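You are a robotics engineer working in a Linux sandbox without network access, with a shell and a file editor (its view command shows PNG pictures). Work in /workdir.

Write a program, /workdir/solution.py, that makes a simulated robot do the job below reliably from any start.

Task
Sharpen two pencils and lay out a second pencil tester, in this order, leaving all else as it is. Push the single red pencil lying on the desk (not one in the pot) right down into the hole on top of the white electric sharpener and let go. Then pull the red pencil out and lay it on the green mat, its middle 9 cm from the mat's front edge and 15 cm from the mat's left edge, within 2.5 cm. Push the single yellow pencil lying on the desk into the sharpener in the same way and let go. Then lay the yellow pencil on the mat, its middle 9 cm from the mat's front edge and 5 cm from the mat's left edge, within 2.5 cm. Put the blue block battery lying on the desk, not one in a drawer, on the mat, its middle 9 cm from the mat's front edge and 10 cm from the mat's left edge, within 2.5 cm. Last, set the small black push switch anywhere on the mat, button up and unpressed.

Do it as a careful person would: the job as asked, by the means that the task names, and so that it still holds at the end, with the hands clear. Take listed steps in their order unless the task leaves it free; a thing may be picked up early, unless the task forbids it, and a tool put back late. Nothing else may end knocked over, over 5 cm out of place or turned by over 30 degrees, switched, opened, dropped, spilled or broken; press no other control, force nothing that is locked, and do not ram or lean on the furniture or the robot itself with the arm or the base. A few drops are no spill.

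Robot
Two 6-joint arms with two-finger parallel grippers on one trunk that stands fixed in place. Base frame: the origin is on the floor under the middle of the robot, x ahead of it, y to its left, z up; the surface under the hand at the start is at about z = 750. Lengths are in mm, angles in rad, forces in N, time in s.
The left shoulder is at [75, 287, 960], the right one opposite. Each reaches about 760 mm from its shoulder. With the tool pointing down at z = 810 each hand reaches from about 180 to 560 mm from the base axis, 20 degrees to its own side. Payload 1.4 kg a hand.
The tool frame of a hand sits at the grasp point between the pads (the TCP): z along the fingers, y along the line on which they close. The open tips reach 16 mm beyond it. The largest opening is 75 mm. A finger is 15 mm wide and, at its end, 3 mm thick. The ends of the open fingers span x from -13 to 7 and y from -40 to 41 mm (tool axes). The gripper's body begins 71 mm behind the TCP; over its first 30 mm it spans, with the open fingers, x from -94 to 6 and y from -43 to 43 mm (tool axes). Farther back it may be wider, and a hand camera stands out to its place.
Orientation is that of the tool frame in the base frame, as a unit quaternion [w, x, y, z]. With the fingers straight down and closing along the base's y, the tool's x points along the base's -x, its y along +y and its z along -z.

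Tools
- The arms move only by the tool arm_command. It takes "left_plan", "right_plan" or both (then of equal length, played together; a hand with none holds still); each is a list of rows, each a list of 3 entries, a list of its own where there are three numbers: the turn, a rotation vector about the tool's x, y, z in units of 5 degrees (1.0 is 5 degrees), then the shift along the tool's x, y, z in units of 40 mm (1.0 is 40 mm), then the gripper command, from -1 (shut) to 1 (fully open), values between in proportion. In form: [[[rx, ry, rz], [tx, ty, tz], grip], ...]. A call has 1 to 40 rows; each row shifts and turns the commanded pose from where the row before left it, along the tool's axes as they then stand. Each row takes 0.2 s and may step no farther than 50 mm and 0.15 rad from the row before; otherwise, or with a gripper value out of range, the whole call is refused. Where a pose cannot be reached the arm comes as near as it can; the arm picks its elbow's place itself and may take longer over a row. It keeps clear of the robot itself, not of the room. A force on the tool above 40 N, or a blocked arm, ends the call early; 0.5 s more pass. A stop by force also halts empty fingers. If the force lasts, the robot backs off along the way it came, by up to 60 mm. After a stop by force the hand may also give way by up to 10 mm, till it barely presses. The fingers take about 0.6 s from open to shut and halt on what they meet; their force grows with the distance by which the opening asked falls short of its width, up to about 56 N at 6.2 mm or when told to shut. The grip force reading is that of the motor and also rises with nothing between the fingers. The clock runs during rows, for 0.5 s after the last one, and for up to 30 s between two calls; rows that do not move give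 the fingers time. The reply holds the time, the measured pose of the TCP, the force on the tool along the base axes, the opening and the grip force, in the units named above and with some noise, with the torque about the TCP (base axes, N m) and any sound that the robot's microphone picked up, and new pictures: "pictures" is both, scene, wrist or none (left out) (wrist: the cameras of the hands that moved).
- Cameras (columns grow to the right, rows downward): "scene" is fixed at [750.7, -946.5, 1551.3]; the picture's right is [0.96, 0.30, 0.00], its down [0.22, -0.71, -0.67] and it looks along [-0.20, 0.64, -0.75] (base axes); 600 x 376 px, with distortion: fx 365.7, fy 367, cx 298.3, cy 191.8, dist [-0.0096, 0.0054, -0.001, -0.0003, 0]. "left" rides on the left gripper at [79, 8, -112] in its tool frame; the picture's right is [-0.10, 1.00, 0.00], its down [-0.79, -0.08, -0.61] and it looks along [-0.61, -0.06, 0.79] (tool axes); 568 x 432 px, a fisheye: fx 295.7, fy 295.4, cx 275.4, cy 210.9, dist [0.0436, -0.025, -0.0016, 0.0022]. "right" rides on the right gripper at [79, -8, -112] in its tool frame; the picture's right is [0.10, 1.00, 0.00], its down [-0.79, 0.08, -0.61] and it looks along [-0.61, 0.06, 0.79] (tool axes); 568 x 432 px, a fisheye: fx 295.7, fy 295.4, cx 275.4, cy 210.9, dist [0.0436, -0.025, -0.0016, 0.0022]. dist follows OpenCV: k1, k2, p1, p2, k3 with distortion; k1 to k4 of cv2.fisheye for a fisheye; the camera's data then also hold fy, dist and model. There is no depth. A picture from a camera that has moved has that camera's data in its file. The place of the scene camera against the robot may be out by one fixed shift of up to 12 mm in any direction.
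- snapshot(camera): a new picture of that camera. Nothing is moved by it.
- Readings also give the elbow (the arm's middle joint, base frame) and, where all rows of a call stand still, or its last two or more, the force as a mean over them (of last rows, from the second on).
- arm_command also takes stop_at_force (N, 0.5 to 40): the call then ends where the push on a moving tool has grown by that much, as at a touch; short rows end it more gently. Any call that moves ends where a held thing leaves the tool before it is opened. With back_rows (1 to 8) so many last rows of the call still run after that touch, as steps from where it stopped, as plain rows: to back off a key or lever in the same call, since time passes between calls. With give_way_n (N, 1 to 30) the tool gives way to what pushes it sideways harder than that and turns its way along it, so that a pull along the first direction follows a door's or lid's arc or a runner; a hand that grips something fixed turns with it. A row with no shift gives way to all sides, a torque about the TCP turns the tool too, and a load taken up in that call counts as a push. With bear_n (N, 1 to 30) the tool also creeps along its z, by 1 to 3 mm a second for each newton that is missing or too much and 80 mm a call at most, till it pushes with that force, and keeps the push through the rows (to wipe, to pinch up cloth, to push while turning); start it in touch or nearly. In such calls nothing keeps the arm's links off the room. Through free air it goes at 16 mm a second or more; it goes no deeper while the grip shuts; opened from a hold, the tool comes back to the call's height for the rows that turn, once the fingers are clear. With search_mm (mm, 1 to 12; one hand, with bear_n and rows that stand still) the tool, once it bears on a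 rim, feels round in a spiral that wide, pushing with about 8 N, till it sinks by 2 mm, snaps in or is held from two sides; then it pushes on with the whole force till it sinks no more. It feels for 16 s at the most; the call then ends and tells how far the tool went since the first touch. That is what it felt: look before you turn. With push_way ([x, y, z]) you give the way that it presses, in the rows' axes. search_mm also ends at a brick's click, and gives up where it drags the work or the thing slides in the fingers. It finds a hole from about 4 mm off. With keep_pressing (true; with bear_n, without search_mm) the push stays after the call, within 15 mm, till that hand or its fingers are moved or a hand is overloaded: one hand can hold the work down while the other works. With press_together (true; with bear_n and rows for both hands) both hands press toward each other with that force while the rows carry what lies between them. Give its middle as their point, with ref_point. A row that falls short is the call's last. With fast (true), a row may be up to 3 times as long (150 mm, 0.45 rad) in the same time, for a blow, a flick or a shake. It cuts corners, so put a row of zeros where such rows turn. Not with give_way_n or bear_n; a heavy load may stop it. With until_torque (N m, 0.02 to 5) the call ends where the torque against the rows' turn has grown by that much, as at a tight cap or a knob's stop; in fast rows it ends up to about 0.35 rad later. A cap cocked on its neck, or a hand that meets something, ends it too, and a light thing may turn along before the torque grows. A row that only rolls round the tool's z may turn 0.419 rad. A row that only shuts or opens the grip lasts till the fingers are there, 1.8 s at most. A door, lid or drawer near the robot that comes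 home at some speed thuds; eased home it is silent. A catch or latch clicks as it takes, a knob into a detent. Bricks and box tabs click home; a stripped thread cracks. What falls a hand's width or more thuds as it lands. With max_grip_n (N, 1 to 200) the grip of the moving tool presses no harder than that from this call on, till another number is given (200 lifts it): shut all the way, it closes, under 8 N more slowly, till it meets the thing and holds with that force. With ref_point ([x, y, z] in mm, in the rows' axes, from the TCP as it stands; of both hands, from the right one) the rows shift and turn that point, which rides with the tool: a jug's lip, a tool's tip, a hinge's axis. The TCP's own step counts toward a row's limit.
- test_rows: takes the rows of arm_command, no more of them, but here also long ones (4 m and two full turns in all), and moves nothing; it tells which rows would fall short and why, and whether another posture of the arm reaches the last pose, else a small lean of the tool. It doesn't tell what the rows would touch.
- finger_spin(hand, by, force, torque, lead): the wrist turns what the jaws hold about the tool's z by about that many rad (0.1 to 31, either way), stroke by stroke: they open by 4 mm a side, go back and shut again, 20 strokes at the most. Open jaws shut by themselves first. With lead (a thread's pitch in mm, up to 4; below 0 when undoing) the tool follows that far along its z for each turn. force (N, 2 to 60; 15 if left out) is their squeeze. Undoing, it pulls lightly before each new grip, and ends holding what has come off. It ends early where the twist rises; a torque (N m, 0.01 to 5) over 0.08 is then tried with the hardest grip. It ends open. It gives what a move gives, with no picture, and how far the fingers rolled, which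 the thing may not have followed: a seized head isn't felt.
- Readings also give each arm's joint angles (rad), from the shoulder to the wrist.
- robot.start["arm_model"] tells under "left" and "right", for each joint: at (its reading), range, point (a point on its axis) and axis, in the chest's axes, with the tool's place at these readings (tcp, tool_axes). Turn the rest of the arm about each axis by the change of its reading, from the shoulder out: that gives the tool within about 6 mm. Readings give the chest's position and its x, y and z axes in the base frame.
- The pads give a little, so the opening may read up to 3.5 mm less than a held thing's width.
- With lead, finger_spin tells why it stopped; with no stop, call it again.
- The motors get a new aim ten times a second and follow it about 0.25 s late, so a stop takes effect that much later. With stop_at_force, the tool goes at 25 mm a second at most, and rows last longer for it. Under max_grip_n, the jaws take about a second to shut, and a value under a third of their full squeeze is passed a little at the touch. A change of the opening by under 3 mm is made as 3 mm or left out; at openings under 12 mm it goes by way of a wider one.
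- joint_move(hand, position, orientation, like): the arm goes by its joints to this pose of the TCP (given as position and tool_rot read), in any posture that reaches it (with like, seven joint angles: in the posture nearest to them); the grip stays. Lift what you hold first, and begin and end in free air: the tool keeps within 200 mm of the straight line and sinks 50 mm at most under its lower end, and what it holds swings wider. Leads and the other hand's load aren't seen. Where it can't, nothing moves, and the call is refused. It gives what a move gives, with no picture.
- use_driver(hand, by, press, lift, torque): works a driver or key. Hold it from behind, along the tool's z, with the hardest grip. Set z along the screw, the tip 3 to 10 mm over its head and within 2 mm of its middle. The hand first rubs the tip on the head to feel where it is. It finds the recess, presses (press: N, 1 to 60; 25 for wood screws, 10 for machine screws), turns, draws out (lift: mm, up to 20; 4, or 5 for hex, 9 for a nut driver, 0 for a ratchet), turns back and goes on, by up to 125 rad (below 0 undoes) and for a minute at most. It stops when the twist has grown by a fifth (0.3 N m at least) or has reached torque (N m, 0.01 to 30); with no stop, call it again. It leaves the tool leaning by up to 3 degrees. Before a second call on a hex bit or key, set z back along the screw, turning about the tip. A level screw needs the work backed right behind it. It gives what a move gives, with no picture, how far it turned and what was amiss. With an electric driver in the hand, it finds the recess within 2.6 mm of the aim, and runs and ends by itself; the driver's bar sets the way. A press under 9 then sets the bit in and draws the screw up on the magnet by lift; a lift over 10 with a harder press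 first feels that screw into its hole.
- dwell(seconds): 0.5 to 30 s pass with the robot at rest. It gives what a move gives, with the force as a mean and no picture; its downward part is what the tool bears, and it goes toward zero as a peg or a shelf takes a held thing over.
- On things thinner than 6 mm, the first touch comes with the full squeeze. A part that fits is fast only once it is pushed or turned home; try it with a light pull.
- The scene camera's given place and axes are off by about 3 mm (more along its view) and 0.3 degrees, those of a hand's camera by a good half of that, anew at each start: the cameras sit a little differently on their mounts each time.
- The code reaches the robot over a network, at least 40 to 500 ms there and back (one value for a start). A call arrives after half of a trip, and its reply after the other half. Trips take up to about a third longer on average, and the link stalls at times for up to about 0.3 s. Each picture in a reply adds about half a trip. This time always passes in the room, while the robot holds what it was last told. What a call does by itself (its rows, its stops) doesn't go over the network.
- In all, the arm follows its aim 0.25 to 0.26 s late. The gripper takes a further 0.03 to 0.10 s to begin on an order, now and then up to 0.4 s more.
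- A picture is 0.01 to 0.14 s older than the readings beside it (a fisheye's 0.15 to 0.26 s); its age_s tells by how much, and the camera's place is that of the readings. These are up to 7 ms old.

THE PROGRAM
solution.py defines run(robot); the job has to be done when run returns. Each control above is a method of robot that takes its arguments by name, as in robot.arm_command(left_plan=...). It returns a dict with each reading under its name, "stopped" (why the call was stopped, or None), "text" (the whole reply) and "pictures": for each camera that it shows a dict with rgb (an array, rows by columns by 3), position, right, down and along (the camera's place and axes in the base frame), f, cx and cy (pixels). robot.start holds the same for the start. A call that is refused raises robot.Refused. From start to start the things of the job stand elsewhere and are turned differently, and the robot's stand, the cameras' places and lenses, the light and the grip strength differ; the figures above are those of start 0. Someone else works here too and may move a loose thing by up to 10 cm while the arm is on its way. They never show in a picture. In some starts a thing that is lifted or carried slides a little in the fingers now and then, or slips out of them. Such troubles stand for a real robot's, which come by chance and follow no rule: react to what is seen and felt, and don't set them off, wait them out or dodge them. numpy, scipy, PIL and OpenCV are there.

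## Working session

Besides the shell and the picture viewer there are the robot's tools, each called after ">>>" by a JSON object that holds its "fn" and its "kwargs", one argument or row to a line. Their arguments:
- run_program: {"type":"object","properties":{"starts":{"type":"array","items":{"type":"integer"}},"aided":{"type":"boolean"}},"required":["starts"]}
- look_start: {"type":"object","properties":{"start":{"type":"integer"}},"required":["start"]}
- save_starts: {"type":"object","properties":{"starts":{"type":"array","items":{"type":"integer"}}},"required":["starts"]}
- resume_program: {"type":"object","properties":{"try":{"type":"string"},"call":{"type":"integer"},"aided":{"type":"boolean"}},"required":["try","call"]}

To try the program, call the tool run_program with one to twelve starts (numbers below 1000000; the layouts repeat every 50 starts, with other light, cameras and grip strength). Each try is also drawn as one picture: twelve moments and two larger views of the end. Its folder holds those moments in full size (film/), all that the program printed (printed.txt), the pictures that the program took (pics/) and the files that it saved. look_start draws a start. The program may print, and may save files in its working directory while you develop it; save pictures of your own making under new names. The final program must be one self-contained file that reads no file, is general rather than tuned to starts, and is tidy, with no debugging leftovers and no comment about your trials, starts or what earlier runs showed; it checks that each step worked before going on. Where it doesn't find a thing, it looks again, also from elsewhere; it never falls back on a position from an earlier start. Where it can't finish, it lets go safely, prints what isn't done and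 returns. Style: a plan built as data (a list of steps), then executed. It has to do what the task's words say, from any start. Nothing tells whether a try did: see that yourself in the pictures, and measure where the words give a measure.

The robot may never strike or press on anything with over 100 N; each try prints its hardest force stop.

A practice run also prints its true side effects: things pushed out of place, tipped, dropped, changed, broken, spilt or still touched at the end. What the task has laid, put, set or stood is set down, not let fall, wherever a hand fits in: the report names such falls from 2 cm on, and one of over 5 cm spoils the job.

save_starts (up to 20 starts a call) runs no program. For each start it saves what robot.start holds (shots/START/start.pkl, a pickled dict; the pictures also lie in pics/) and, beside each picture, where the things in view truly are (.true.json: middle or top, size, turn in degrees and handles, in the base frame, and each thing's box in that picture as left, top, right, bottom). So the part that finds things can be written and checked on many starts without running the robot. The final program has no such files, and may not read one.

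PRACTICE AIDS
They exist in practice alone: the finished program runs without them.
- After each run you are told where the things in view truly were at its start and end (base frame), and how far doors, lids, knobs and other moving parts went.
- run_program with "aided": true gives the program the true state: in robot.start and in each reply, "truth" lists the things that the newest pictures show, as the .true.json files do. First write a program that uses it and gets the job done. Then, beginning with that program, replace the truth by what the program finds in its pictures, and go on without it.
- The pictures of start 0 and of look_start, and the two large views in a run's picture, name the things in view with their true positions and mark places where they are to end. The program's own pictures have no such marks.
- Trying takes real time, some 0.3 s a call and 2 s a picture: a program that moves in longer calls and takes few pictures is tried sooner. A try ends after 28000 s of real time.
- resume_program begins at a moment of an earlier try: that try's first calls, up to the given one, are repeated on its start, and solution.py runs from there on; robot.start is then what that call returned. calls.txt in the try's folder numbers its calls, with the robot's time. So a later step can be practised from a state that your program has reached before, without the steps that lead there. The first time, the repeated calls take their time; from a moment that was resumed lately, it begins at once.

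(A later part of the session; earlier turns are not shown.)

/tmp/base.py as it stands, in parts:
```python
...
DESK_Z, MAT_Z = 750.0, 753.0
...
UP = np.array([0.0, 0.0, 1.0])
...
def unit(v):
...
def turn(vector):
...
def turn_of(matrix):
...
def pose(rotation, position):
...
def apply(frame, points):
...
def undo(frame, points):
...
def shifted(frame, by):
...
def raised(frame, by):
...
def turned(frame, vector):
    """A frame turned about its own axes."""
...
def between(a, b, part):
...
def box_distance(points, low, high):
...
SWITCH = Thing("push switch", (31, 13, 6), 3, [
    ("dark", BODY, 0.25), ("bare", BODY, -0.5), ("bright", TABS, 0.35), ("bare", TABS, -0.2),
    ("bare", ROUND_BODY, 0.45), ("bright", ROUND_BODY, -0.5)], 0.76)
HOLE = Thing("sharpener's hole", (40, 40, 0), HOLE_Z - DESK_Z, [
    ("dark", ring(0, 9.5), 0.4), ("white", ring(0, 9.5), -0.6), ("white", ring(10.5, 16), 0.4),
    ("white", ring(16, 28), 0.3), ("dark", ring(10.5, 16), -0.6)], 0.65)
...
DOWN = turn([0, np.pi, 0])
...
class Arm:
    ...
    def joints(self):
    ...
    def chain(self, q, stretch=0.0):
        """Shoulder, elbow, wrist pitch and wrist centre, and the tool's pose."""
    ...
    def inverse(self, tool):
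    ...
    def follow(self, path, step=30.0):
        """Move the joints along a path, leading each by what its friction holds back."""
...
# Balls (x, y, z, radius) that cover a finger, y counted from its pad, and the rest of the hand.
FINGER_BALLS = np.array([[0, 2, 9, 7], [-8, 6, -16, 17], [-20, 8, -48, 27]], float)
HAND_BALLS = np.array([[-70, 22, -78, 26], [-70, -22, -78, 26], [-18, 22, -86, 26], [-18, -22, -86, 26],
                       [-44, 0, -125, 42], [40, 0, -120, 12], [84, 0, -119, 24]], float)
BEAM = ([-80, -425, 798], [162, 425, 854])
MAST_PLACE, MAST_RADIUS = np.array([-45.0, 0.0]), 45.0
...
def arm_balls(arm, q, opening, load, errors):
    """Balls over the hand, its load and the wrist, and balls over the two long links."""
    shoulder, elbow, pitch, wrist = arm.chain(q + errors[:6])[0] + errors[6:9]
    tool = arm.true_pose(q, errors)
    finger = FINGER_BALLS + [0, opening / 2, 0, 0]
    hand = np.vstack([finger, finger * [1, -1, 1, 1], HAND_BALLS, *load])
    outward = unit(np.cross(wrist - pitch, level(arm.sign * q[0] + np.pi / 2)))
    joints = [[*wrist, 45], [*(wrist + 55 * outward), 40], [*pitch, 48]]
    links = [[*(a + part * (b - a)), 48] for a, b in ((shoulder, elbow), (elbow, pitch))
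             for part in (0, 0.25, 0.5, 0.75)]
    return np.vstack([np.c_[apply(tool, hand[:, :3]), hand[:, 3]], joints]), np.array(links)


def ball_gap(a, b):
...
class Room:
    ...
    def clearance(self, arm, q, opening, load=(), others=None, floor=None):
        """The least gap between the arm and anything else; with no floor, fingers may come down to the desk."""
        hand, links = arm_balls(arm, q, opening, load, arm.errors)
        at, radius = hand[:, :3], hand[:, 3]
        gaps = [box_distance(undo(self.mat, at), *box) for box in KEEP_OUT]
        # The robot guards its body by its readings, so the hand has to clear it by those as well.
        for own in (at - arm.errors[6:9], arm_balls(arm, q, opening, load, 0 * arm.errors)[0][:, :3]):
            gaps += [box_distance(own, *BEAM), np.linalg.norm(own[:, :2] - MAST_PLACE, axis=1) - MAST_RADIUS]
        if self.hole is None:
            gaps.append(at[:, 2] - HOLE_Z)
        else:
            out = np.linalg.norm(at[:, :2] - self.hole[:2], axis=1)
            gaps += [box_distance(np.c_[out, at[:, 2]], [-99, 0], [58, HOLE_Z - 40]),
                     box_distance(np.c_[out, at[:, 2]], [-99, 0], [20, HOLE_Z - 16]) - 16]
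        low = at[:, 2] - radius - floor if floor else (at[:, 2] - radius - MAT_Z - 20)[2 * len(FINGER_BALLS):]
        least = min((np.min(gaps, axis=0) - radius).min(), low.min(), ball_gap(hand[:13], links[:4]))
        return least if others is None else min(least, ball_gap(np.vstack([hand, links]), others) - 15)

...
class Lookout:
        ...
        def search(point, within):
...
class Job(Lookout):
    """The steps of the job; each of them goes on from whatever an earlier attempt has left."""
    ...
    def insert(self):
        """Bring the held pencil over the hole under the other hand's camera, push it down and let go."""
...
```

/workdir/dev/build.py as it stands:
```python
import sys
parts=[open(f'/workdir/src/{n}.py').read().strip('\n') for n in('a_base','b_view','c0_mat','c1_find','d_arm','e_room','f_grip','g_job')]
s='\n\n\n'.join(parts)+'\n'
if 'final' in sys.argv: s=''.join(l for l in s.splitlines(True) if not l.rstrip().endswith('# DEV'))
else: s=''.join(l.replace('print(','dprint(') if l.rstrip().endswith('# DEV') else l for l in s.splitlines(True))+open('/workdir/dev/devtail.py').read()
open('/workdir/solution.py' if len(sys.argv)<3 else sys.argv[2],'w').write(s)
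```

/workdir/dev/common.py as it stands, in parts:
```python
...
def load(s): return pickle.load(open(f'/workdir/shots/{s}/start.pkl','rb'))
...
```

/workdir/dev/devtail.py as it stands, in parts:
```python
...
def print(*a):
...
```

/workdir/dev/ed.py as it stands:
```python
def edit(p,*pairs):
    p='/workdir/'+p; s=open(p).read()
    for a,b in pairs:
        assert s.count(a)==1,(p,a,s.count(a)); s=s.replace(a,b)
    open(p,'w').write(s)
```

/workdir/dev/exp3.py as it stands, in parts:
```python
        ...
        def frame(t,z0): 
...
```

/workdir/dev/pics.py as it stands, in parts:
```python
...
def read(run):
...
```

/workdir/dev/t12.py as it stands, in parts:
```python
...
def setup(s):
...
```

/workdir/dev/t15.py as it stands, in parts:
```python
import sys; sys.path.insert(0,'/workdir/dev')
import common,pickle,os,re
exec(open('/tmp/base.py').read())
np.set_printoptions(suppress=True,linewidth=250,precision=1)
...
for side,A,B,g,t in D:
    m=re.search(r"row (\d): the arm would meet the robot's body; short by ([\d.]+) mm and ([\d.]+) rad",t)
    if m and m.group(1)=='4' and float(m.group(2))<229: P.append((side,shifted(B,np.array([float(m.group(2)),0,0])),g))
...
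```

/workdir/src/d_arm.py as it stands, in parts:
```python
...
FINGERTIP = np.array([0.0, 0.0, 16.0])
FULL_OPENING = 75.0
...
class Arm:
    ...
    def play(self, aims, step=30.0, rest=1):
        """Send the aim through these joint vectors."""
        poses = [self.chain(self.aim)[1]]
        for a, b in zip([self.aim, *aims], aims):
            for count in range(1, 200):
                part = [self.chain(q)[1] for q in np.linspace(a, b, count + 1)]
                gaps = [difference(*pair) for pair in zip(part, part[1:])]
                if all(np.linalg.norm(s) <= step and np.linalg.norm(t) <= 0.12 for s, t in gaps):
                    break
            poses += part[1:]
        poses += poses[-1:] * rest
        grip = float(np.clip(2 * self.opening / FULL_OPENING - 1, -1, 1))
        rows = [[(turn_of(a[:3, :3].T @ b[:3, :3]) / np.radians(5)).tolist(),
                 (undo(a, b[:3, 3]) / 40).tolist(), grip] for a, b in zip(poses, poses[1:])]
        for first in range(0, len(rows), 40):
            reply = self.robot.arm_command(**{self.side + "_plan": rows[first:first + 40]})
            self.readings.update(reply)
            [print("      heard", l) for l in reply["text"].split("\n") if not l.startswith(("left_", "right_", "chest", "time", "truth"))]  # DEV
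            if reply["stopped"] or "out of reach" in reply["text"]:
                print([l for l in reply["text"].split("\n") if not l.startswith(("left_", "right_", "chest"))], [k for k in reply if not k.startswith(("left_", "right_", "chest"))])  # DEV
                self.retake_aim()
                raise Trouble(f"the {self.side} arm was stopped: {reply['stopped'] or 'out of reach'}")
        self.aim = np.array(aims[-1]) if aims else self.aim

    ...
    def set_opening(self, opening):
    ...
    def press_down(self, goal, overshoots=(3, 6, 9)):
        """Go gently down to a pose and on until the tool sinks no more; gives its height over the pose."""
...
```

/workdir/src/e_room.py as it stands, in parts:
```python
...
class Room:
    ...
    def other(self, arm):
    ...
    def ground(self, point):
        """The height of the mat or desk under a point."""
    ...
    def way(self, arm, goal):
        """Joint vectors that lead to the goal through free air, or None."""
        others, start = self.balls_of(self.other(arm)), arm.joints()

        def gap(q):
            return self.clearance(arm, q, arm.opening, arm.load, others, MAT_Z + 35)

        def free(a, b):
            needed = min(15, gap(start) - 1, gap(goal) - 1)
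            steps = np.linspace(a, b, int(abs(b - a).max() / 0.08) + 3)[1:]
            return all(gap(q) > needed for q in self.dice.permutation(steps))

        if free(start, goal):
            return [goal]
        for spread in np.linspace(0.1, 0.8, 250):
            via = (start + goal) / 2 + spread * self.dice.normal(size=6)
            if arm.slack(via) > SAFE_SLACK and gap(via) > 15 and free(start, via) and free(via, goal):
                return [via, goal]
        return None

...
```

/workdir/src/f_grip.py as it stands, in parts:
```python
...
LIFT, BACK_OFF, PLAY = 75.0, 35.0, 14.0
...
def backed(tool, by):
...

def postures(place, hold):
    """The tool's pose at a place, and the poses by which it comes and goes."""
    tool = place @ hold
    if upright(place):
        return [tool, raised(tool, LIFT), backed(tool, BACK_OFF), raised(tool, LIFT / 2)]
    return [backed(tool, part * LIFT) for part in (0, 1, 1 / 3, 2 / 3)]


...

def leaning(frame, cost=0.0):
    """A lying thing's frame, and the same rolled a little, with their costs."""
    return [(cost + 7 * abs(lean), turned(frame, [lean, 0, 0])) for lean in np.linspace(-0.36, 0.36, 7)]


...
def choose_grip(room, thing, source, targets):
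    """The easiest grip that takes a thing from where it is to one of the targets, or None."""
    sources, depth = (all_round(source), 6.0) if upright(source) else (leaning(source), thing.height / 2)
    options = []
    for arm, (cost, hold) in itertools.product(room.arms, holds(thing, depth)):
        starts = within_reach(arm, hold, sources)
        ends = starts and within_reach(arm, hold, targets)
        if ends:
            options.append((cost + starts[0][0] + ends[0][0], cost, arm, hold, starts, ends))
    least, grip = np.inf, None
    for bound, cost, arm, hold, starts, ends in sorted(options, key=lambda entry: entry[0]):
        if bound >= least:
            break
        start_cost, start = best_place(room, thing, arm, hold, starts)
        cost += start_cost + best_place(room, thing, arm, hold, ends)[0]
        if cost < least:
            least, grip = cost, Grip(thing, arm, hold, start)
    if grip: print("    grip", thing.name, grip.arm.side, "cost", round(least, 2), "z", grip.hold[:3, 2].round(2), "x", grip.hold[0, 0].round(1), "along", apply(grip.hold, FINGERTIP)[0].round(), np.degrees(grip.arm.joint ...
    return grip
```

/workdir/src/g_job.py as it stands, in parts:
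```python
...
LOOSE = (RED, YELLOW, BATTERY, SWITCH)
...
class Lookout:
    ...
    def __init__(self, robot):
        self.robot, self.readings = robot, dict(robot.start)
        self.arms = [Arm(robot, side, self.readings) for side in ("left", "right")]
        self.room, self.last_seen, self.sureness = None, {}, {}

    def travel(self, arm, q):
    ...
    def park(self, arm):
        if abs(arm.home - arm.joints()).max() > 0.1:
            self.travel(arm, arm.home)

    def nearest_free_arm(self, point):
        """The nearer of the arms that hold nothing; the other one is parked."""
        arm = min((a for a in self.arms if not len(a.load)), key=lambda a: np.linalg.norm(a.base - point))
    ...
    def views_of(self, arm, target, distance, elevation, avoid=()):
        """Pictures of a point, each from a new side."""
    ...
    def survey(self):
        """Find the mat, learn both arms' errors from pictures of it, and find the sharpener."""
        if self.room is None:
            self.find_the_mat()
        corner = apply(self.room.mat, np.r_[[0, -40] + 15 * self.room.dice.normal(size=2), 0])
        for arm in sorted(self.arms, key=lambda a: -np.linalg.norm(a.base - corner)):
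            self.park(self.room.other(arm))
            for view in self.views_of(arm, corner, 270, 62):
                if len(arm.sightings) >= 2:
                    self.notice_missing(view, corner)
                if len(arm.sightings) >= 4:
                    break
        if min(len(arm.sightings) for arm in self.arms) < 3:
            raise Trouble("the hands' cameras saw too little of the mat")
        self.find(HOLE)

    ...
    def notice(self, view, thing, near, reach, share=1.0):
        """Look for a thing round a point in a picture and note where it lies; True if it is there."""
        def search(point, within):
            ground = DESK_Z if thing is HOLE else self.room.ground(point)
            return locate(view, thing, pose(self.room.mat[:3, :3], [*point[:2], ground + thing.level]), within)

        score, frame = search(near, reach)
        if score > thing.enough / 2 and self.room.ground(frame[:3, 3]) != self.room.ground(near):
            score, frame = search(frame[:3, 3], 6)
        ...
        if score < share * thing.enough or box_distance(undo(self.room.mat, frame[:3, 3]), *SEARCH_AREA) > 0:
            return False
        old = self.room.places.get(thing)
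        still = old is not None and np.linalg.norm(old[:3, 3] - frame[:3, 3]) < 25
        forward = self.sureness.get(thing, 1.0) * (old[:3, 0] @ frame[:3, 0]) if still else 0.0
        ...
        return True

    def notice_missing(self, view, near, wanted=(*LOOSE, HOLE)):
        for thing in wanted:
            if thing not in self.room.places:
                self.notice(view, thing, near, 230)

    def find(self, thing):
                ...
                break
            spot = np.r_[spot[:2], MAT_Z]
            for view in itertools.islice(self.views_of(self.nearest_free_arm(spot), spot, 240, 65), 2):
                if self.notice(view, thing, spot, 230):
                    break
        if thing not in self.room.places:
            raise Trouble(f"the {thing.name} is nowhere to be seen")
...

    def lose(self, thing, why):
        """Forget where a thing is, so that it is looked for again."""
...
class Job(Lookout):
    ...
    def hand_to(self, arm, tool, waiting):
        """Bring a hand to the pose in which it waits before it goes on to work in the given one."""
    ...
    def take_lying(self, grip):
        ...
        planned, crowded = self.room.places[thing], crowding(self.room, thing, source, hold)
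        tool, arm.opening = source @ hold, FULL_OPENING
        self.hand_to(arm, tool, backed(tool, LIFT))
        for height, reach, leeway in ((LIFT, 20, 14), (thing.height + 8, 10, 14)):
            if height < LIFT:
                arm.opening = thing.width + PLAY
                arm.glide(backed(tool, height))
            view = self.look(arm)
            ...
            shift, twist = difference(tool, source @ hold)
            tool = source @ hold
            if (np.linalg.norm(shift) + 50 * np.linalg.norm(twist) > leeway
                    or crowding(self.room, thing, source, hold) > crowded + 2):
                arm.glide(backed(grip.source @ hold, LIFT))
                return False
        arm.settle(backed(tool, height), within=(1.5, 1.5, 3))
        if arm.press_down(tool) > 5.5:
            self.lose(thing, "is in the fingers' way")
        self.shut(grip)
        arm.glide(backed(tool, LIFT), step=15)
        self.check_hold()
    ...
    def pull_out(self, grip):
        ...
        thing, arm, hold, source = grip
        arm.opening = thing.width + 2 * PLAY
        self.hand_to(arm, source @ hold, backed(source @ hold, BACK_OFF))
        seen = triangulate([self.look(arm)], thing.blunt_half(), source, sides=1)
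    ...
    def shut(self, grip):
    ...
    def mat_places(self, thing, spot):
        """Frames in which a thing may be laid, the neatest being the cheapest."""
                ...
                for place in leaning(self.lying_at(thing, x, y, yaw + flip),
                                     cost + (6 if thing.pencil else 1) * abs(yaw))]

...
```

```bash
cd /workdir && cat > dev/t16.py <<'EOF'
import sys; sys.path.insert(0,'/workdir/dev')
import common,pickle,os,re
exec(open('/tmp/base.py').read())
np.set_printoptions(suppress=True,linewidth=250,precision=1)
P=[]
for run,op in(('013',75),('014',22.5)):
  for side,A,B,g,t in pickle.load(open(f'/workdir/runs/{run}_start0/probe.pkl','rb')):
    m=re.search(r"row (\d): the arm would meet the robot's body; short by ([\d.]+) mm and ([\d.]+) rad",t)
    if m and m.group(1)=='4' and float(m.group(2))<229: P.append((1 if side=='left' else -1,shifted(B,np.array([float(m.group(2)),0,0])),op))
S=np.array([p[0] for p in P]);T=np.array([p[1] for p in P]);O=np.array([p[2] for p in P])
def gaps(F,H,beam):
    f=np.repeat(F[None],len(P),0);f[:,:,1]+=O[:,None]/2
    h=np.repeat(H[None],len(P),0)
    b=np.concatenate([f,f*[1,-1,1,1],h],1)
    at=np.einsum('nij,nkj->nki',T[:,:3,:3],b[:,:,:3])+T[:,None,:3,3]
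    return box_distance(at,[-80,-425,beam[0]],[beam[1],425,beam[2]])-b[:,:,3]
d=gaps(FINGER_BALLS,HAND_BALLS,[798,162,854]);g=d.min(1)
for i in range(13):
    s=d.argmin(1)==i
    if s.sum(): print(i,s.sum(),np.percentile(g[s],[0,10,50,90,100]))
for k in np.argsort(-g)[:25]: print(S[k],O[k],T[k,:3,3],'x',T[k,:3,0].round(2),'z',T[k,:3,2].round(2),d[k].argmin(),g[k].round())
F0=np.array([[0,2,9,7],[-6,5,-8,12],[-12,6,-30,18],[-22,8,-52,24]],float); H0=np.array([[-70,22,-78,26],[-18,22,-86,26],[-44,0,-125,42],[40,0,-120,12],[84,0,-119,24]],float)
def unpack(x):
    F=x[:16].reshape(4,4);H=x[16:36].reshape(5,4).copy();H[2:,1]=0
    return F,np.vstack([H[0],H[0]*[1,-1,1,1],H[1],H[1]*[1,-1,1,1],H[2:]]),x[36:]
x0=np.r_[F0.ravel(),H0.ravel(),798,162,854]
good=abs(T[:,1,3])<200
def f(x):
    g=gaps(*unpack(x)).min(1)[good]; return np.r_[np.where(g>0,2*g,g)/2,(x-x0)/np.r_[[1]*4,[4]*32,[5]*3]]
r=least_squares(f,x0,loss='soft_l1');F,H,b=unpack(r.x);print(F,H,b)
d=gaps(F,H,b);g=d.min(1)
for i in range(15):
    s=(d.argmin(1)==i)&good
    if s.sum(): print(i,s.sum(),np.percentile(g[s],[0,10,50,90,100]))
print(np.percentile(g[~good],[0,10,50,90,100]))
EOF
python3 dev/t16.py
```

```text
0 49 [-0.6  0.9  4.1  6.9 20.8]
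1 93 [-11.2  -5.9   1.7   5.7  10.1]
2 120 [-11.2  -3.6   3.8   9.5  43.3]
3 56 [-2.7 -0.   3.3  5.9 28. ]
4 108 [-10.3  -4.8   0.8   6.   25.4]
5 125 [-10.   -3.6   4.2  12.5  28.6]
6 60 [-0.9  2.8 16.3 22.9 26.2]
7 53 [-2.6  0.6 13.4 24.1 27.7]
8 7 [-0.5  0.6  2.7  6.1  6.9]
9 7 [-8.7 -6.4 -3.6 13.5 21.7]
10 15 [-12.2 -10.7  -6.7   6.1  10.9]
12 117 [-11.2  -8.3  -2.    9.1  66.8]
-1 75.0 [ 255.3 -271.6  850.7] x [-1.  -0.1 -0.2] z [ 0.2  0.1 -1. ] 12 67.0
-1 75.0 [ 249.8 -226.7  860.6] x [-0.9  0.  -0.3] z [ 0.3  0.1 -0.9] 12 67.0
-1 75.0 [ 265.  -281.   859.8] x [-0.9 -0.  -0.4] z [ 0.4 -0.  -0.9] 12 61.0
-1 75.0 [ 251.  -296.4  860.7] x [-0.9 -0.1 -0.5] z [ 0.4  0.2 -0.9] 12 48.0
1 75.0 [250.4 296.8 845.8] x [-0.8 -0.6  0. ] z [ 0.3 -0.5 -0.8] 2 43.0
-1 22.5 [ 252.4 -289.6  837.2] x [-0.9  0.1 -0.3] z [ 0.3 -0.  -0.9] 12 41.0
-1 75.0 [ 252.4 -289.6  837.2] x [-0.9  0.1 -0.3] z [ 0.3 -0.  -0.9] 12 41.0
1 75.0 [248.1  71.5 762.4] x [ 0.6  0.5 -0.7] z [-0.3 -0.6 -0.7] 5 29.0
1 75.0 [203.3 253.2 801. ] x [-1.   0.1  0.1] z [-0.1 -0.2 -1. ] 3 28.0
1 75.0 [250.1 197.  772.1] x [ 0.7  0.7 -0.2] z [-0.3 -0.1 -0.9] 7 28.0
1 75.0 [276.  187.8 798.4] x [ 0.7  0.7 -0.2] z [ 0.1 -0.3 -0.9] 7 27.0
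1 75.0 [255.1 207.8 787.2] x [0.6 0.8 0.1] z [-0.3  0.4 -0.9] 7 26.0
-1 75.0 [272.4 -15.  794. ] x [ 0.7 -0.7 -0. ] z [-0. -0. -1.] 6 26.0
1 75.0 [260.  190.5 765.8] x [0.6 0.8 0. ] z [-0.2  0.2 -1. ] 7 26.0
1 75.0 [203.5 194.5 841.6] x [-1.   0.2 -0. ] z [-0.  -0.2 -1. ] 4 25.0
-1 75.0 [268.6 -30.5 792.2] x [ 0.5 -0.8 -0.3] z [ 0.1  0.4 -0.9] 6 25.0
-1 22.5 [ 199.1 -229.5  821.2] x [-1.   0.2  0.1] z [-0.1  0.2 -1. ] 4 25.0
1 75.0 [277.5  68.5 818.9] x [ 0.9  0.4 -0. ] z [ 0.1 -0.2 -1. ] 7 25.0
-1 75.0 [ 280.  -118.7  805.8] x [ 0.8 -0.5 -0.1] z [ 0.1  0.2 -1. ] 6 25.0
1 75.0 [257.5  29.7 765.4] x [ 0.8  0.6 -0.1] z [-0.3  0.3 -0.9] 7 24.0
-1 75.0 [ 197.5 -229.9  846.8] x [-1.   0.1  0.2] z [-0.1  0.2 -1. ] 3 24.0
1 75.0 [203.8 286.6 791.2] x [-1.   0.1 -0.1] z [ 0.1  0.2 -1. ] 12 24.0
-1 75.0 [ 259.4 -255.9  798.5] x [ 0.6 -0.8  0.2] z [-0.1 -0.2 -1. ] 6 23.0
-1 75.0 [270.5 -88.3 800.6] x [ 0.5 -0.8  0. ] z [ 0.1  0.  -1. ] 6 23.0
-1 75.0 [269.8 109.6 763.4] x [ 0.8 -0.5 -0.4] z [-0.1  0.6 -0.8] 6 23.0
[[  3.1   0.4  12.6   7.4]
 [ -6.8  -5.7  -8.6  19.3]
 [-17.1  -5.6 -36.2  31. ]
 [ -5.2  14.8 -55.6  16.8]] [[ -84.7   50.5  -61.    16.1]
 [ -84.7  -50.5  -61.    16.1]
 [ -18.2   20.2  -83.5   23.5]
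 [ -18.2  -20.2  -83.5   23.5]
 [ -57.3    0.  -127.    25. ]
 [  43.6    0.  -113.    18.8]
 [  86.9    0.  -123.3   17.3]] [791.  162.7 856.9]
0 38 [-2.6 -1.9 -0.3  1.1  3.1]
1 26 [-5.2 -3.7 -0.5  1.1  2.3]
2 33 [-8.4 -5.2 -1.6  1.7  2.9]
3 81 [-4.1 -2.7 -0.8  0.8  4.3]
4 46 [-5.6 -2.8 -0.5  0.6  2. ]
5 28 [-4.8 -3.4 -0.8  2.  21.6]
6 39 [-6.2 -4.1 -0.5  1.1  6.7]
7 88 [-4.8 -3.  -0.4  1.5  5.7]
8 75 [-18.2 -11.5  -0.8   1.6  12.4]
9 71 [-22.4 -13.3  -0.6   1.2   2.9]
10 1 [0.6 0.6 0.6 0.6 0.6]
11 2 [-5.  -4.6 -2.9 -1.2 -0.8]
12 9 [-2.9 -2.6 -1.5  0.9  2.9]
13 9 [-9.3 -5.4  0.1  0.6  0.8]
14 57 [-8.7 -5.6 -1.1  5.7  7.8]
[-25.3  -2.8   0.1   7.   73.8]
```

```bash
cd /workdir && cat > dev/t17.py <<'EOF'
src=open('/workdir/dev/t16.py').read(); exec(src[:src.index('def gaps')])
def gaps(F,H,beam,col):
    f=np.repeat(F[None],len(P),0);f[:,:,1]+=O[:,None]/2
    h=np.repeat(H[None],len(P),0)
    b=np.concatenate([f,f*[1,-1,1,1],h],1)
    at=np.einsum('nij,nkj->nki',T[:,:3,:3],b[:,:,:3])+T[:,None,:3,3]
    c=box_distance(np.stack([np.hypot(at[...,0]-75,abs(at[...,1])-287),at[...,2]],-1),[-99,850],[col[0],col[1]])
    return np.minimum(c,box_distance(at,[-80,-425,beam[0]],[beam[1],425,beam[2]]))-b[:,:,3]
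F0=np.array([[0,2,9,7],[-6,2,-8,12],[-14,2,-32,20],[-8,12,-56,17],[-45,10,-58,20],[-80,12,-62,16]],float); H0=np.array([[-70,22,-84,26],[-18,22,-86,26],[-44,0,-125,42],[40,0,-116,14],[85,0,-121,22]],float)
n=F0.size
def unpack(x):
    F=x[:n].reshape(-1,4);H=x[n:n+20].reshape(5,4).copy();H[2:,1]=0
    return F,np.vstack([H[0],H[0]*[1,-1,1,1],H[1],H[1]*[1,-1,1,1],H[2:]]),x[n+20:n+23],x[n+23:]
x0=np.r_[F0.ravel(),H0.ravel(),795,163,856,80,1010]
def f(x):
    g=gaps(*unpack(x)).min(1); return np.r_[np.where(g>0,2*g,g)/2,(x-x0)/np.r_[[.3]*4,[1.5]*(n+16),[5]*3,30,30]]
r=least_squares(f,x0,loss='soft_l1');U=unpack(r.x);[print(u.round().astype(int).tolist()) for u in U]
d=gaps(*U);g=d.min(1)
for i in range(d.shape[1]):
    s=(d.argmin(1)==i)
    if s.sum(): print(i,s.sum(),np.percentile(g[s],[0,10,50,90,100]))
for o in(75,22.5): print(np.percentile(g[O==o],[0,5,10,50,90,95,100]))
for k in np.argsort(-g)[:8]: print(S[k],O[k],T[k,:3,3],'x',T[k,:3,0].round(2),'z',T[k,:3,2].round(2),d[k].argmin(),g[k].round())
EOF
python3 dev/t17.py
```

```text
[[3, 0, 10, 9], [-5, -5, -9, 18], [-15, -7, -33, 30], [-3, 16, -55, 16], [-46, 2, -56, 26], [-87, 15, -62, 15]]
[[-71, 22, -84, 26], [-71, -22, -84, 26], [-18, 20, -86, 24], [-18, -20, -86, 24], [-44, 0, -125, 33], [40, 0, -112, 16], [83, 0, -124, 21]]
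[790, 162, 860]
[77, -74]
0 65 [-4.8 -2.7 -0.5  1.   4. ]
1 30 [-5.3 -2.8 -0.5  1.4  5.1]
2 37 [-8.3 -4.9 -1.1  1.9  5.6]
3 116 [-5.  -3.2 -0.9  1.5 34.4]
4 10 [-5.6 -2.7 -1.1  0.6  0.7]
5 74 [-4.5 -2.7 -0.8  1.   2.7]
6 77 [-6.  -2.8 -0.7  3.8 23.3]
7 30 [-4.9 -3.5 -0.6  1.2  3.7]
8 47 [-5.7 -4.5 -2.2  1.8 67.5]
9 113 [-5.  -3.2 -0.7  1.5 20.2]
10 11 [-3.8 -1.7 -0.8  1.4  2. ]
11 74 [-6.3 -2.5 -0.3  0.9  2.9]
12 8 [-2.5 -2.2 -0.   2.2  2.7]
13 10 [-5.3 -3.4 -1.4  0.8  1.3]
14 1 [0.1 0.1 0.1 0.1 0.1]
15 2 [-4.5 -4.2 -2.8 -1.5 -1.1]
16 8 [-5.2 -4.1 -1.9  1.5  1.5]
17 12 [-10.8  -5.3  -0.8   3.8  16.8]
18 85 [-10.4  -6.8  -1.8   7.   68.5]
[-10.8  -5.   -3.8  -0.8   1.6   2.8  68.5]
[-6.  -4.5 -3.6 -0.7  1.8  3.8 43. ]
-1 75.0 [ 255.3 -271.6  850.7] x [-1.  -0.1 -0.2] z [ 0.2  0.1 -1. ] 18 69.0
-1 75.0 [ 249.8 -226.7  860.6] x [-0.9  0.  -0.3] z [ 0.3  0.1 -0.9] 8 68.0
-1 75.0 [ 265.  -281.   859.8] x [-0.9 -0.  -0.4] z [ 0.4 -0.  -0.9] 18 62.0
-1 75.0 [ 251.  -296.4  860.7] x [-0.9 -0.1 -0.5] z [ 0.4  0.2 -0.9] 18 49.0
-1 75.0 [ 252.4 -289.6  837.2] x [-0.9  0.1 -0.3] z [ 0.3 -0.  -0.9] 18 43.0
-1 22.5 [ 252.4 -289.6  837.2] x [-0.9  0.1 -0.3] z [ 0.3 -0.  -0.9] 18 43.0
1 75.0 [250.4 296.8 845.8] x [-0.8 -0.6  0. ] z [ 0.3 -0.5 -0.8] 3 34.0
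1 75.0 [203.3 253.2 801. ] x [-1.   0.1  0.1] z [-0.1 -0.2 -1. ] 6 23.0
```

```bash
cd /workdir && python3 - <<'EOF'
import sys; sys.path.insert(0,'/workdir/dev')
from ed import edit
edit('src/e_room.py',
("""FINGER_BALLS = np.array([[0, 2, 9, 7], [-8, 6, -16, 17], [-20, 8, -48, 27]], float)
HAND_BALLS = np.array([[-70, 22, -78, 26], [-70, -22, -78, 26], [-18, 22, -86, 26], [-18, -22, -86, 26],
                       [-44, 0, -125, 42], [40, 0, -120, 12], [84, 0, -119, 24]], float)
BEAM = ([-80, -425, 798], [162, 425, 854])""",
"""FINGER_BALLS = np.array([[2, 0, 9, 8], [-5, -4, -9, 17], [-15, -6, -33, 29], [-3, 16, -55, 16],
                         [-46, 2, -56, 26], [-87, 15, -62, 15]], float)
HAND_BALLS = np.array([[-71, 22, -84, 26], [-71, -22, -84, 26], [-18, 20, -86, 24], [-18, -20, -86, 24],
                       [-44, 0, -125, 42], [40, 0, -114, 15], [84, 0, -121, 24]], float)
BEAM = ([-80, -425, 790], [162, 425, 860])"""),
("""    finger = FINGER_BALLS + [0, opening / 2, 0, 0]
    hand = np.vstack([finger, finger * [1, -1, 1, 1], HAND_BALLS, *load])""",
"""    fingers = (FINGER_BALLS + [0, opening / 2, 0, 0])[:, None] * [[1, 1, 1, 1], [1, -1, 1, 1]]
    hand = np.vstack([*fingers, HAND_BALLS, *load])"""),
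("[2 * len(FINGER_BALLS):]","[6:]"),
("ball_gap(hand[:13], links[:4])","ball_gap(hand[:-3], links[:4])"))
EOF
python3 dev/build.py final /tmp/base.py && python3 - <<'EOF'
s=open('/tmp/base.py').read()
s+='''

import pickle,re
def rows_between(poses, grip):
    return [[(turn_of(a[:3, :3].T @ b[:3, :3]) / np.radians(5)).tolist(), (undo(a, b[:3, 3]) / 40).tolist(), grip] for a, b in zip(poses, poses[1:])]
def run(robot):
    job=Job(robot); rng=np.random.default_rng(0); out=[]
    L,R=job.arms
    R.follow([R.home])
    for k,T in enumerate([pose(DOWN,[300,100,1010]),pose(turn([0,1.9,0]),[520,120,1000]),pose(turn([0,0,-1.0])@turn([0,1.9,0]),[480,120,1000]),pose(DOWN,[250,200,1010])]):
        L.follow([L.inverse(T)]); n=0
        others=np.vstack(arm_balls(L,L.joints(),75,(),L.errors))
        while n<110:
            rot=turn(np.r_[rng.normal(size=2)*0.6,0])@turn(UP*rng.uniform(-3.14,3.14))@DOWN
            B=pose(rot,others[rng.integers(len(others)),:3]+rng.normal(size=3)*40); A=shifted(B,260*unit(np.array([0,-1,0])+rng.normal(size=3)*.5))
            qs=[R.inverse(between(A,B,p)) for p in (0,.3,.6,.8)]
            if min(map(R.slack,qs))<0.03 or A[2,3]<900: continue
            path=np.linspace(R.aim,qs[0],4)
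            if min(ball_gap(np.vstack(arm_balls(R,q,75,(),R.errors)),others) for q in path)<50: continue
            way=[R.chain(q)[1] for q in path]; n+=1
            try: r=robot.test_rows(right_plan=rows_between(way+[B],1))
            except robot.Refused as e: continue
            out.append((L.joints(),A,B,r["text"]))
    pickle.dump(out,open("probe.pkl","wb"))
'''
open('/workdir/solution.py','w').write(s)
EOF
```

```text
(no output)
```

>>> {"fn": "run_program", "kwargs": {
  "starts": [0],
  "aided": true
}}

```text
start 0: the program ran to its end; ended at 50 s after 445 calls; force stops 0; side effects: none; picture: runs/015_start0/film.png
truly, at the start (base frame, mm): blunt pencil middle [349.0, -32.0, 753.0], turned 0.0 degrees; sharpener hole top [490.0, 170.0, 810.0], turned -90.0 degrees; craft mat middle [666.0, -300.0, 751.0], turned -90.0 degrees; blunt pencil middle [310.0, 4.0, 753.0], turned 180.0 degrees; block battery middle [374.0, -100.0, 759.0], turned -90.0 degrees; push switch middle [307.0, -82.0, 753.0], turned -83.0 degrees; electric pencil sharpener middle [490.0, 170.0, 798.0], turned -90.0 degrees; shavings drawer middle [475.0, 170.0, 764.0], slid to 0.0 (shut 0.0, open 48.0); beech block middle [403.0, 311.0, 754.0], turned -103.0 degrees; acrylic bar middle [437.0, 294.0, 752.0], turned -88.0 degrees; glued pencil middle [627.0, -218.0, 762.0], turned 9.0 degrees; glued pencil middle [631.0, -252.0, 762.0], turned 9.0 degrees; release card middle [501.0, -480.0, 753.0], turned -87.0 degrees; steel bar middle [471.0, 318.0, 752.0], turned -96.0 degrees; taped battery middle [644.0, -232.0, 762.0], turned -81.0 degrees; copper strip middle [505.0, 300.0, 751.0], turned -81.0 degrees
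truly, at the end (base frame, mm): blunt pencil middle [349.0, -32.0, 753.0], turned 0.0 degrees; sharpener hole top [490.0, 170.0, 810.0], turned -90.0 degrees; craft mat middle [666.0, -300.0, 751.0], turned -90.0 degrees; blunt pencil middle [310.0, 4.0, 753.0], turned 180.0 degrees; block battery middle [374.0, -100.0, 759.0], turned -90.0 degrees; push switch middle [307.0, -82.0, 753.0], turned -83.0 degrees; beech block middle [403.0, 311.0, 754.0], turned -103.0 degrees; electric pencil sharpener middle [490.0, 170.0, 798.0], turned -90.0 degrees; acrylic bar middle [437.0, 294.0, 752.0], turned -88.0 degrees; shavings drawer middle [475.0, 170.0, 764.0], slid to 0.0 (shut 0.0, open 48.0); steel bar middle [471.0, 318.0, 752.0], turned -96.0 degrees; copper strip middle [505.0, 300.0, 751.0], turned -81.0 degrees; release card middle [501.0, -480.0, 753.0], turned -87.0 degrees; glass test dish middle [445.0, 420.0, 765.0], turned -90.0 degrees; brass wool tin middle [420.0, -625.0, 766.0], turned -90.0 degrees; tester button middle [267.0, 550.0, 777.0], slid to -0.0 (shut 0.0, open 2.0)
truly, parts that move: shavings drawer slides from 0 (shut) to 48 (open) mm: 0 at the start, 0 to 0 on the way, 0 at the end; top right parts cabinet drawer slides from 0 (shut) to 125 (open) mm: 0 at the start, 0 to 0 on the way, 0 at the end; sharpener power switch turns from -10 (shut) to 10 (open) degrees: 10 at the start, 10 to 10 on the way, 10 at the end; tester button slides from 0 (shut) to 2 (open) mm: -0 at the start, -0 to -0 on the way, -0 at the end
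```

```bash
cd /workdir && cat > dev/t18.py <<'EOF'
import sys; sys.path.insert(0,'/workdir/dev')
import common,pickle,os,re,collections,pics
os.system('python3 /workdir/dev/build.py final /tmp/base.py');exec(open('/tmp/base.py').read())
np.set_printoptions(suppress=True,linewidth=250,precision=1)
class X: pass
r=X(); r.start=common.load(0); J=Job(r); L,R=J.arms
D=pickle.load(open('/workdir/runs/015_start0/probe.pkl','rb'))
print(collections.Counter(re.sub(r'[\d.]+','N',d[3])[:90] for d in D))
G=[]
for ql,A,B,t in D:
    m=re.search(r"row (\d): the arm would meet the other arm; short by ([\d.]+) mm and ([\d.]+) rad",t)
    if m and m.group(1)=='4':
        T=shifted(B,float(m.group(2))*unit(A[:3,3]-B[:3,3])); q=R.inverse(T)
        a=np.vstack(arm_balls(L,ql,75,(),L.errors));b=np.vstack(arm_balls(R,q,75,(),R.errors))
        d=np.linalg.norm(a[:, None, :3] - b[None, :, :3], axis=2) - a[:, None, 3] - b[None, :, 3]
        G.append((*np.unravel_index(d.argmin(),d.shape),d.min()))
G=np.array(G);print(len(G),np.percentile(G[:,2],[0,5,50,90,95,99,100]))
for i in range(30):
    s=(G[:,0]==i)|(G[:,1]==i)
    if s.sum(): print(i,s.sum(),np.percentile(G[s,2],[0,50,90,100]))
e=pics.read('12.9')[12]
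a=np.vstack(arm_balls(L,L.home,0,(),L.errors));b=np.vstack(arm_balls(R,e['q'],75,(),R.errors));d=np.linalg.norm(a[:, None, :3] - b[None, :, :3], axis=2) - a[:, None, 3] - b[None, :, 3]
print(np.unravel_index(d.argmin(),d.shape),d.min())
EOF
python3 dev/t18.py
```

```text
Counter({'right hand would fall short: row N (row N: the arm would meet the other arm; short by N mm': 260, 'every row is in reach': 131, "right hand would fall short: row N, N (row N: the arm would meet the robot's body; short b": 30, "right hand would fall short: row N (row N: the arm can't take that pose from this posture;": 7, 'right hand would fall short: row N (row N: joint N at its end (N is at the shoulder); shor': 5, "right hand would fall short: row N (row N: the arm would meet the robot's body; short by N": 4, 'right hand would fall short: row N (row N: the arm is stretched; short by N mm and N rad; ': 3})
260 [-54.7 -38.5 -12.5   5.2   9.   33.4  51.8]
0 22 [-29.9 -10.6   5.9  34.3]
1 20 [-29.1  -1.8  16.3  49.6]
2 17 [-36.2 -17.6  -0.5   6.7]
3 12 [-35.4 -23.   -6.9  10.5]
4 28 [-54.7 -24.9  -3.8  20. ]
5 39 [-54.7 -28.8  -3.1  32.8]
6 12 [-32.2 -18.5  -9.3   6.8]
7 12 [-27.3 -18.1  -0.9   8.7]
8 14 [-41.5 -14.4  -1.1   3.1]
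9 28 [-39.7 -23.5  -5.3   6.8]
10 28 [-40.   -8.6  -0.2   1. ]
11 47 [-38.2  -9.8   2.4  51.8]
12 6 [-39.7 -32.6 -23.6 -18.5]
13 18 [-48.2 -30.9 -14.7  -1.4]
14 3 [-31.7 -25.4   2.1   9. ]
15 14 [-42.1 -25.2  -8.8  -4.5]
16 29 [-43.4 -22.6  -6.6  -2.8]
17 8 [-33.7 -23.3  -6.9  -4. ]
18 26 [-43.4 -18.7  -8.1   6.9]
19 18 [-18.2  -8.4   2.6  11.1]
20 49 [-17.   -3.    9.1  11.1]
21 22 [-2.1  3.9  8.9 11. ]
22 2 [-0.8  0.8  2.   2.3]
23 9 [-18.6  -6.7  -1.5   1.9]
24 4 [-10.6  -7.3  -6.4  -6.2]
25 1 [-8.6 -8.6 -8.6 -8.6]
27 4 [-12.   25.3  51.1  51.8]
28 8 [-29.1 -11.3  23.9  32.8]
29 13 [-14.2  -7.3  24.   34.3]
(np.int64(5), np.int64(9)) -36.85131131681098
```

```bash
cd /workdir && python3 - <<'EOF'
import sys; sys.path.insert(0,'/workdir/dev')
from ed import edit
edit('src/e_room.py',
("""        def free(a, b):
            needed = min(15, gap(start) - 1, gap(goal) - 1)
            steps""","""        def free(a, b):
            steps"""),
("""        if free(start, goal):
""","""        needed = min(15, gap(start) - 1, gap(goal) - 1)
        if gap(goal) < 0:
            return None
        if free(start, goal):
"""))
edit('src/f_grip.py',
('''def leaning(frame, cost=0.0):
    """A lying thing's frame, and the same rolled a little, with their costs."""
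    return [(cost + 7 * abs(lean), turned(frame, [lean, 0, 0])) for lean in np.linspace(-0.36, 0.36, 7)]
''','''def leaning(frame, cost, steps):
    """A lying thing's frame, and the same rolled by up to so many small steps, with their costs."""
    return [(cost + 0.85 * abs(k), turned(frame, [0.12 * k, 0, 0])) for k in range(-steps, steps + 1)]


def loosely(thing, frame):
    """Frames near enough to a lying thing's own for the closing fingers to set it right."""
    return [place for k in range(-2, 3)
            for place in leaning(turned(frame, UP * k * 8 / thing.length), 1.5 * abs(k), 2)]
'''),
("(leaning(source), thing.height / 2)","(loosely(thing, source), thing.height / 2)"),
('''def postures(''','''def resting(tool, opening, ground):
    """The tool's pose, raised as far as the corners of its fingertips need to stay above the ground."""
    corners = [FINGERTIP + [x, y * (opening / 2 + 3), 0] for x in (-6, 6) for y in (-1, 1)]
    return raised(tool, max(0, ground - apply(tool, corners)[:, 2].min()))


def postures('''))
edit('src/g_job.py',
("""                                     cost + (6 if thing.pencil else 1) * abs(yaw))]""","""                                     cost + (6 if thing.pencil else 1) * abs(yaw), 2 + thing.pencil)]"""),
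("""        if abs(arm.home - arm.joints()).max() > 0.1:
            self.travel(arm, arm.home)
""","""        if abs(arm.home - arm.joints()).max() > 0.1:
            if self.room.way(arm, arm.home) is None:
                self.travel(self.room.other(arm), self.room.other(arm).home)
            self.travel(arm, arm.home)
"""),
("self.room, self.last_seen, self.sureness = None, {}, {}","self.room, self.last_seen, self.sureness, self.glimpses = None, {}, {}, []"),
("""        corner = apply(self.room.mat, np.r_[[0, -40] + 15 * self.room.dice.normal(size=2), 0])
        for arm in sorted(self.arms, key=lambda a: -np.linalg.norm(a.base - corner)):
            self.park(self.room.other(arm))
            for view in self.views_of(arm, corner, 270, 62):
                if len(arm.sightings) >= 2:
                    self.notice_missing(view, corner)
                if len(arm.sightings) >= 4:
                    break
""","""        corner = self.room.mat[:3, 3]
        for arm in sorted(self.arms, key=lambda a: -np.linalg.norm(a.base - corner)):
            self.park(self.room.other(arm))
            spots = apply(self.room.mat, [[0, -40, 0], [40, -10, 0]] + self.room.dice.normal(size=3) * [15, 15, 0])
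            for view in itertools.chain(*(self.views_of(arm, spot, 270, 62) for spot in spots)):
                if len(arm.sightings) >= 2:
                    self.notice_missing(view, corner)
                if len(arm.sightings) >= 4:
                    break
"""),
("""        old = self.room.places.get(thing)
""","""        if thing is HOLE and not self.seen_from_elsewhere(view.pose[:3, 3], frame[:3, 3]):
            return False
        old = self.room.places.get(thing)
"""),
("""    def notice_missing(self, view, near, wanted=(*LOOSE, HOLE)):
        for thing in wanted:
""",'''    def seen_from_elsewhere(self, eye, hole):
        """Whether another view put the hole at the same point, as it does not for a lookalike at another height."""
        self.glimpses.append((eye, hole))
        self.last_seen[HOLE] = hole
        return any(np.linalg.norm(hole - point) < 10 and np.linalg.norm(eye - place) > 80
                   for place, point in self.glimpses)

    def notice_missing(self, view, near):
        for thing in (*LOOSE, HOLE):
'''),
("""            spot = np.r_[spot[:2], MAT_Z]
            for view in itertools.islice(self.views_of(self.nearest_free_arm(spot), spot, 240, 65), 2):
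                if self.notice(view, thing, spot, 230):
                    break
""","""            spot = np.r_[spot[:2], DESK_Z + thing.level]
            for view in itertools.islice(self.views_of(self.nearest_free_arm(spot), spot, 240, 65), 2):
                if self.notice(view, thing, spot, 230):
                    break
"""),
("""        tool, arm.opening = source @ hold, FULL_OPENING
        self.hand_to(arm, tool, backed(tool, LIFT))
        for height, reach, leeway in ((LIFT, 20, 14), (thing.height + 8, 10, 14)):
            if height < LIFT:
                arm.opening = thing.width + PLAY
                arm.glide""","""        tool = source @ hold
        arm.set_opening(thing.width + PLAY)
        self.hand_to(arm, tool, backed(tool, LIFT))
        for height, reach in ((LIFT, 20), (thing.height + 9, 10)):
            if height < LIFT:
                arm.glide"""),
("np.linalg.norm(twist) > leeway","np.linalg.norm(twist) > 14"),
("""        if arm.press_down(tool) > 5.5:
            self.lose(thing, "is in the fingers' way")
        self.shut(grip)
""","""        ground = self.room.ground(source[:3, 3])
        if arm.press_down(resting(tool, arm.opening, ground)) > 4.5:
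            self.lose(thing, "is in the fingers' way")
        if abs(tool[2, 1]) > 0.1:
            arm.set_opening(thing.width + 4)
            arm.press_down(resting(tool, arm.opening, ground), (3,))
        self.shut(grip)
"""),
("""        arm.opening = thing.width + 2 * PLAY
        self.hand_to""","""        arm.set_opening(thing.width + 2 * PLAY)
        self.hand_to"""),
("""        tool = place @ hold
        tool = raised(tool, max(0, self.room.ground(place[:3, 3]) - apply(tool, FINGERTIP)[2]))
""","""        tool = resting(place @ hold, thing.width, self.room.ground(place[:3, 3]))
"""),
)
edit('src/d_arm.py',
('if not l.startswith(("left_", "right_", "chest", "time", "truth"))]','if not l.startswith(("left_", "right_", "chest", "time", "truth")) and "allow a turn" not in l]'),
("""                print([l for l in reply["text"].split("\\n") if not l.startswith(("left_", "right_", "chest"))], [k for k in reply if not k.startswith(("left_", "right_", "chest"))])  # DEV
""",""))
EOF
cat > dev/t19.py <<'EOF'
import sys; sys.argv=[0,sys.argv[1],0]
__name__='x'; exec(open('/workdir/dev/t12.py').read())
J,room,M=setup(0); J.grip=True;J.spots=[(40,-200),(40,-100),(40,-260),(200,-100)];tg=J.mat_places(SWITCH,None)
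room.places={}
for y in(-220,-90,30):
  for x in (175,185,195,205):
    o=[]
    for yaw in range(0,180,20):
        src=pose(turn(UP*np.radians(yaw)),[x,y,753]); G=choose_grip(room,SWITCH,src,tg)
        if G is None: o.append('   NONE    '); continue
        d=np.degrees(turn_of(src[:3,:3].T@G.source[:3,:3]))
        o.append('%s%+3.0f/%+3.0f/%+3.0f'%(G.arm.side[0],np.degrees(np.arcsin(G.hold[0,2])),d[0],d[2]))
    print(y,x,' '.join(o),flush=True)
EOF
(python3 dev/t19.py 1 >/tmp/a.txt & python3 dev/t19.py 2 >/tmp/b.txt; wait); cat /tmp/a.txt /tmp/b.txt
```

```text
-220 175 r-16/ +0/ +0 r-16/ +7/ -0 r-16/ +0/-30    NONE        NONE        NONE        NONE     r+16/ +0/+30 r+16/ +7/ +0
-220 185 r -8/ +0/ +0 r-16/ +0/ +0 r -8/+14/ +0 r-16/ +0/-30    NONE        NONE     r+16/ +0/+30 r+16/ +7/ +0 r +8/ +0/ +0
-220 195 r -8/ +0/ +0 r -8/ -7/ -0 r -8/ +7/ -0 r -8/+14/ +0 l-32/+14/ +0 r+32/+14/ +0 r +8/+14/ -0 r +8/ +7/ +0 r +8/ +0/ +0
-220 205 r -8/ +0/ +0 r -8/ +0/ +0 r -8/ +0/ +0 r +0/+14/ +0 r +0/+14/ +0 r -0/+14/ +0 r -0/+14/ -0 r -0/ +0/ +0 r +8/ +0/ +0
-90 175 r-16/ +0/ +0 r-16/ +0/ +0 r-16/ +0/-30 l-16/ +7/-30    NONE        NONE        NONE     r+16/ +0/+30 r+16/ +0/ +0
-90 185 r +0/ +0/ +0 r -8/ +0/ +0 r -8/+14/ +0 r-16/ +7/-15    NONE     l +8/+13/+29 r+16/ +0/+30 r +8/+14/ -0 r +8/ +0/ +0
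-90 195 r +0/ +0/ +0 r +0/ +0/ +0 r -8/ +0/ +0 r +0/+14/ +0 l-32/+14/ +0 r+32/+14/ +0 r +8/+14/ -0 r +8/ +7/ +0 r -0/ +0/ +0
-90 205 r -8/ +0/ +0 r -8/ +0/ +0 r +0/ +0/ +0 r +0/ +7/ -0 r +0/+14/ +0 r+24/+14/ +0 r -0/+14/ -0 r -0/ +0/ +0 r +8/ +0/ +0
30 175 r-16/ +0/ +0 r-16/ +0/ +0 r-16/ +7/-15 l-16/ +7/-30    NONE        NONE     l+16/ +7/+30 r+16/ +0/+30 r+16/ +7/ +0
30 185 r +0/ +0/ +0 r -8/ +0/ +0 r -8/+14/ +0 r -8/+13/-29    NONE     l +8/+13/+29 r+16/ +0/+30 r +8/+14/ -0 r +8/ +0/ +0
30 195 r +0/ +0/ +0 r +0/ +0/ +0 r -8/ +7/ -0 r +0/+14/ +0 l-32/+14/ +0 r+32/+14/ +0 r+32/+14/-15 r +8/ +0/+15 r -0/ +0/ +0
30 205 r -8/ +0/ +0 r -8/ +0/ +0 r +0/ +0/ +0 r +0/ +7/ -0 r +0/+14/ +0 r+24/+14/ +0 r+32/+14/ -0 r -0/ +0/ +0 r +8/ +0/ +0
-220 175 r -8/ +0/ +0 r-16/ +0/ +0 r-16/ +0/-15 r-16/ +0/-30    NONE        NONE     r+16/ +0/+30 r+16/ +0/+15 r+16/ +0/ +0
-220 185 r -8/ +0/ +0 r -8/ -7/ -0 r -8/ +7/ -0 r -8/+14/ +0 r -8/+14/-15 r +8/+14/+15 r +8/+14/ -0 r +8/ +7/ +0 r +8/ +0/ +0
-220 195 r -8/ +0/ +0 r -8/ +0/ +0 r -8/ +0/ +0 r +0/+14/ +0 r +8/+14/ +0 r+24/+14/ +0 r -0/+14/ -0 r +8/ +0/ +0 r +8/ +0/ +0
-220 205 r +0/ +0/ +0 r -8/ +0/ +0 r -8/ +0/ +0 r +0/ +7/ -0 r +8/+14/ +0 r+24/+14/ +0 r -0/+14/ -0 r +8/ +0/ +0 r +8/ +0/ +0
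-90 175 r -8/ +0/ +0 r-16/ +0/ +0 r-16/ +0/-15 r-16/ +7/-30    NONE        NONE     r+16/ +0/+30 r+16/ +0/+15 r+16/ +0/ +0
-90 185 r -8/ +0/ +0 r -8/ +0/ +0 r -8/ +7/ -0 r -8/+14/-15 r -8/+13/-29 r +8/+13/+29 r +8/+14/+15 r +8/ +7/ +0 r +8/ +0/ +0
-90 195 r -8/ +0/ +0 r +0/ +0/ +0 r +0/ +7/ -0 r +0/+14/ +0 r +8/+14/ +0 r+32/+14/ +0 r +8/ +0/+15 r +8/ +0/ +0 r +8/ +0/ +0
-90 205 r -8/ +0/ +0 r +0/ +0/ +0 r +0/ +0/ +0 r +0/+14/ +0 r +8/+14/ +0 r+24/+14/ +0 r +8/ +0/ +0 r +8/ +0/ +0 r +8/ +0/ +0
30 175 r -8/ +0/ +0 r -8/ +0/-15 r -8/ +7/-30 l-16/ +7/-30    NONE        NONE     r+16/ +7/+30 r+16/ +7/+15 r+16/ +0/ +0
30 185 r -8/ +0/ +0 r -8/ +0/ +0 r -8/+14/ +0 r -8/+14/-15 l -8/+13/-29 r +8/+13/+29 r +8/ +7/+30 r +8/ +0/+15 r +8/ +0/ +0
30 195 r -8/ +0/ +0 r +0/ +0/ +0 r +0/ +7/ -0 r +0/+14/ +0 l-32/+14/ +0 r+32/+14/ +0 r +8/ +0/+30 r +8/ +0/+15 r +8/ +0/ +0
30 205 r -8/ +0/ +0 r +0/ +0/ +0 r +0/ +0/ +0 r +0/+14/ +0 r +8/+14/ +0 r+24/+14/ +0 r+32/+14/ -0 r +8/ +0/ +0 r +8/ +0/ +0
```

```bash
cd /workdir && python3 dev/build.py
```

```text
(no output)
```

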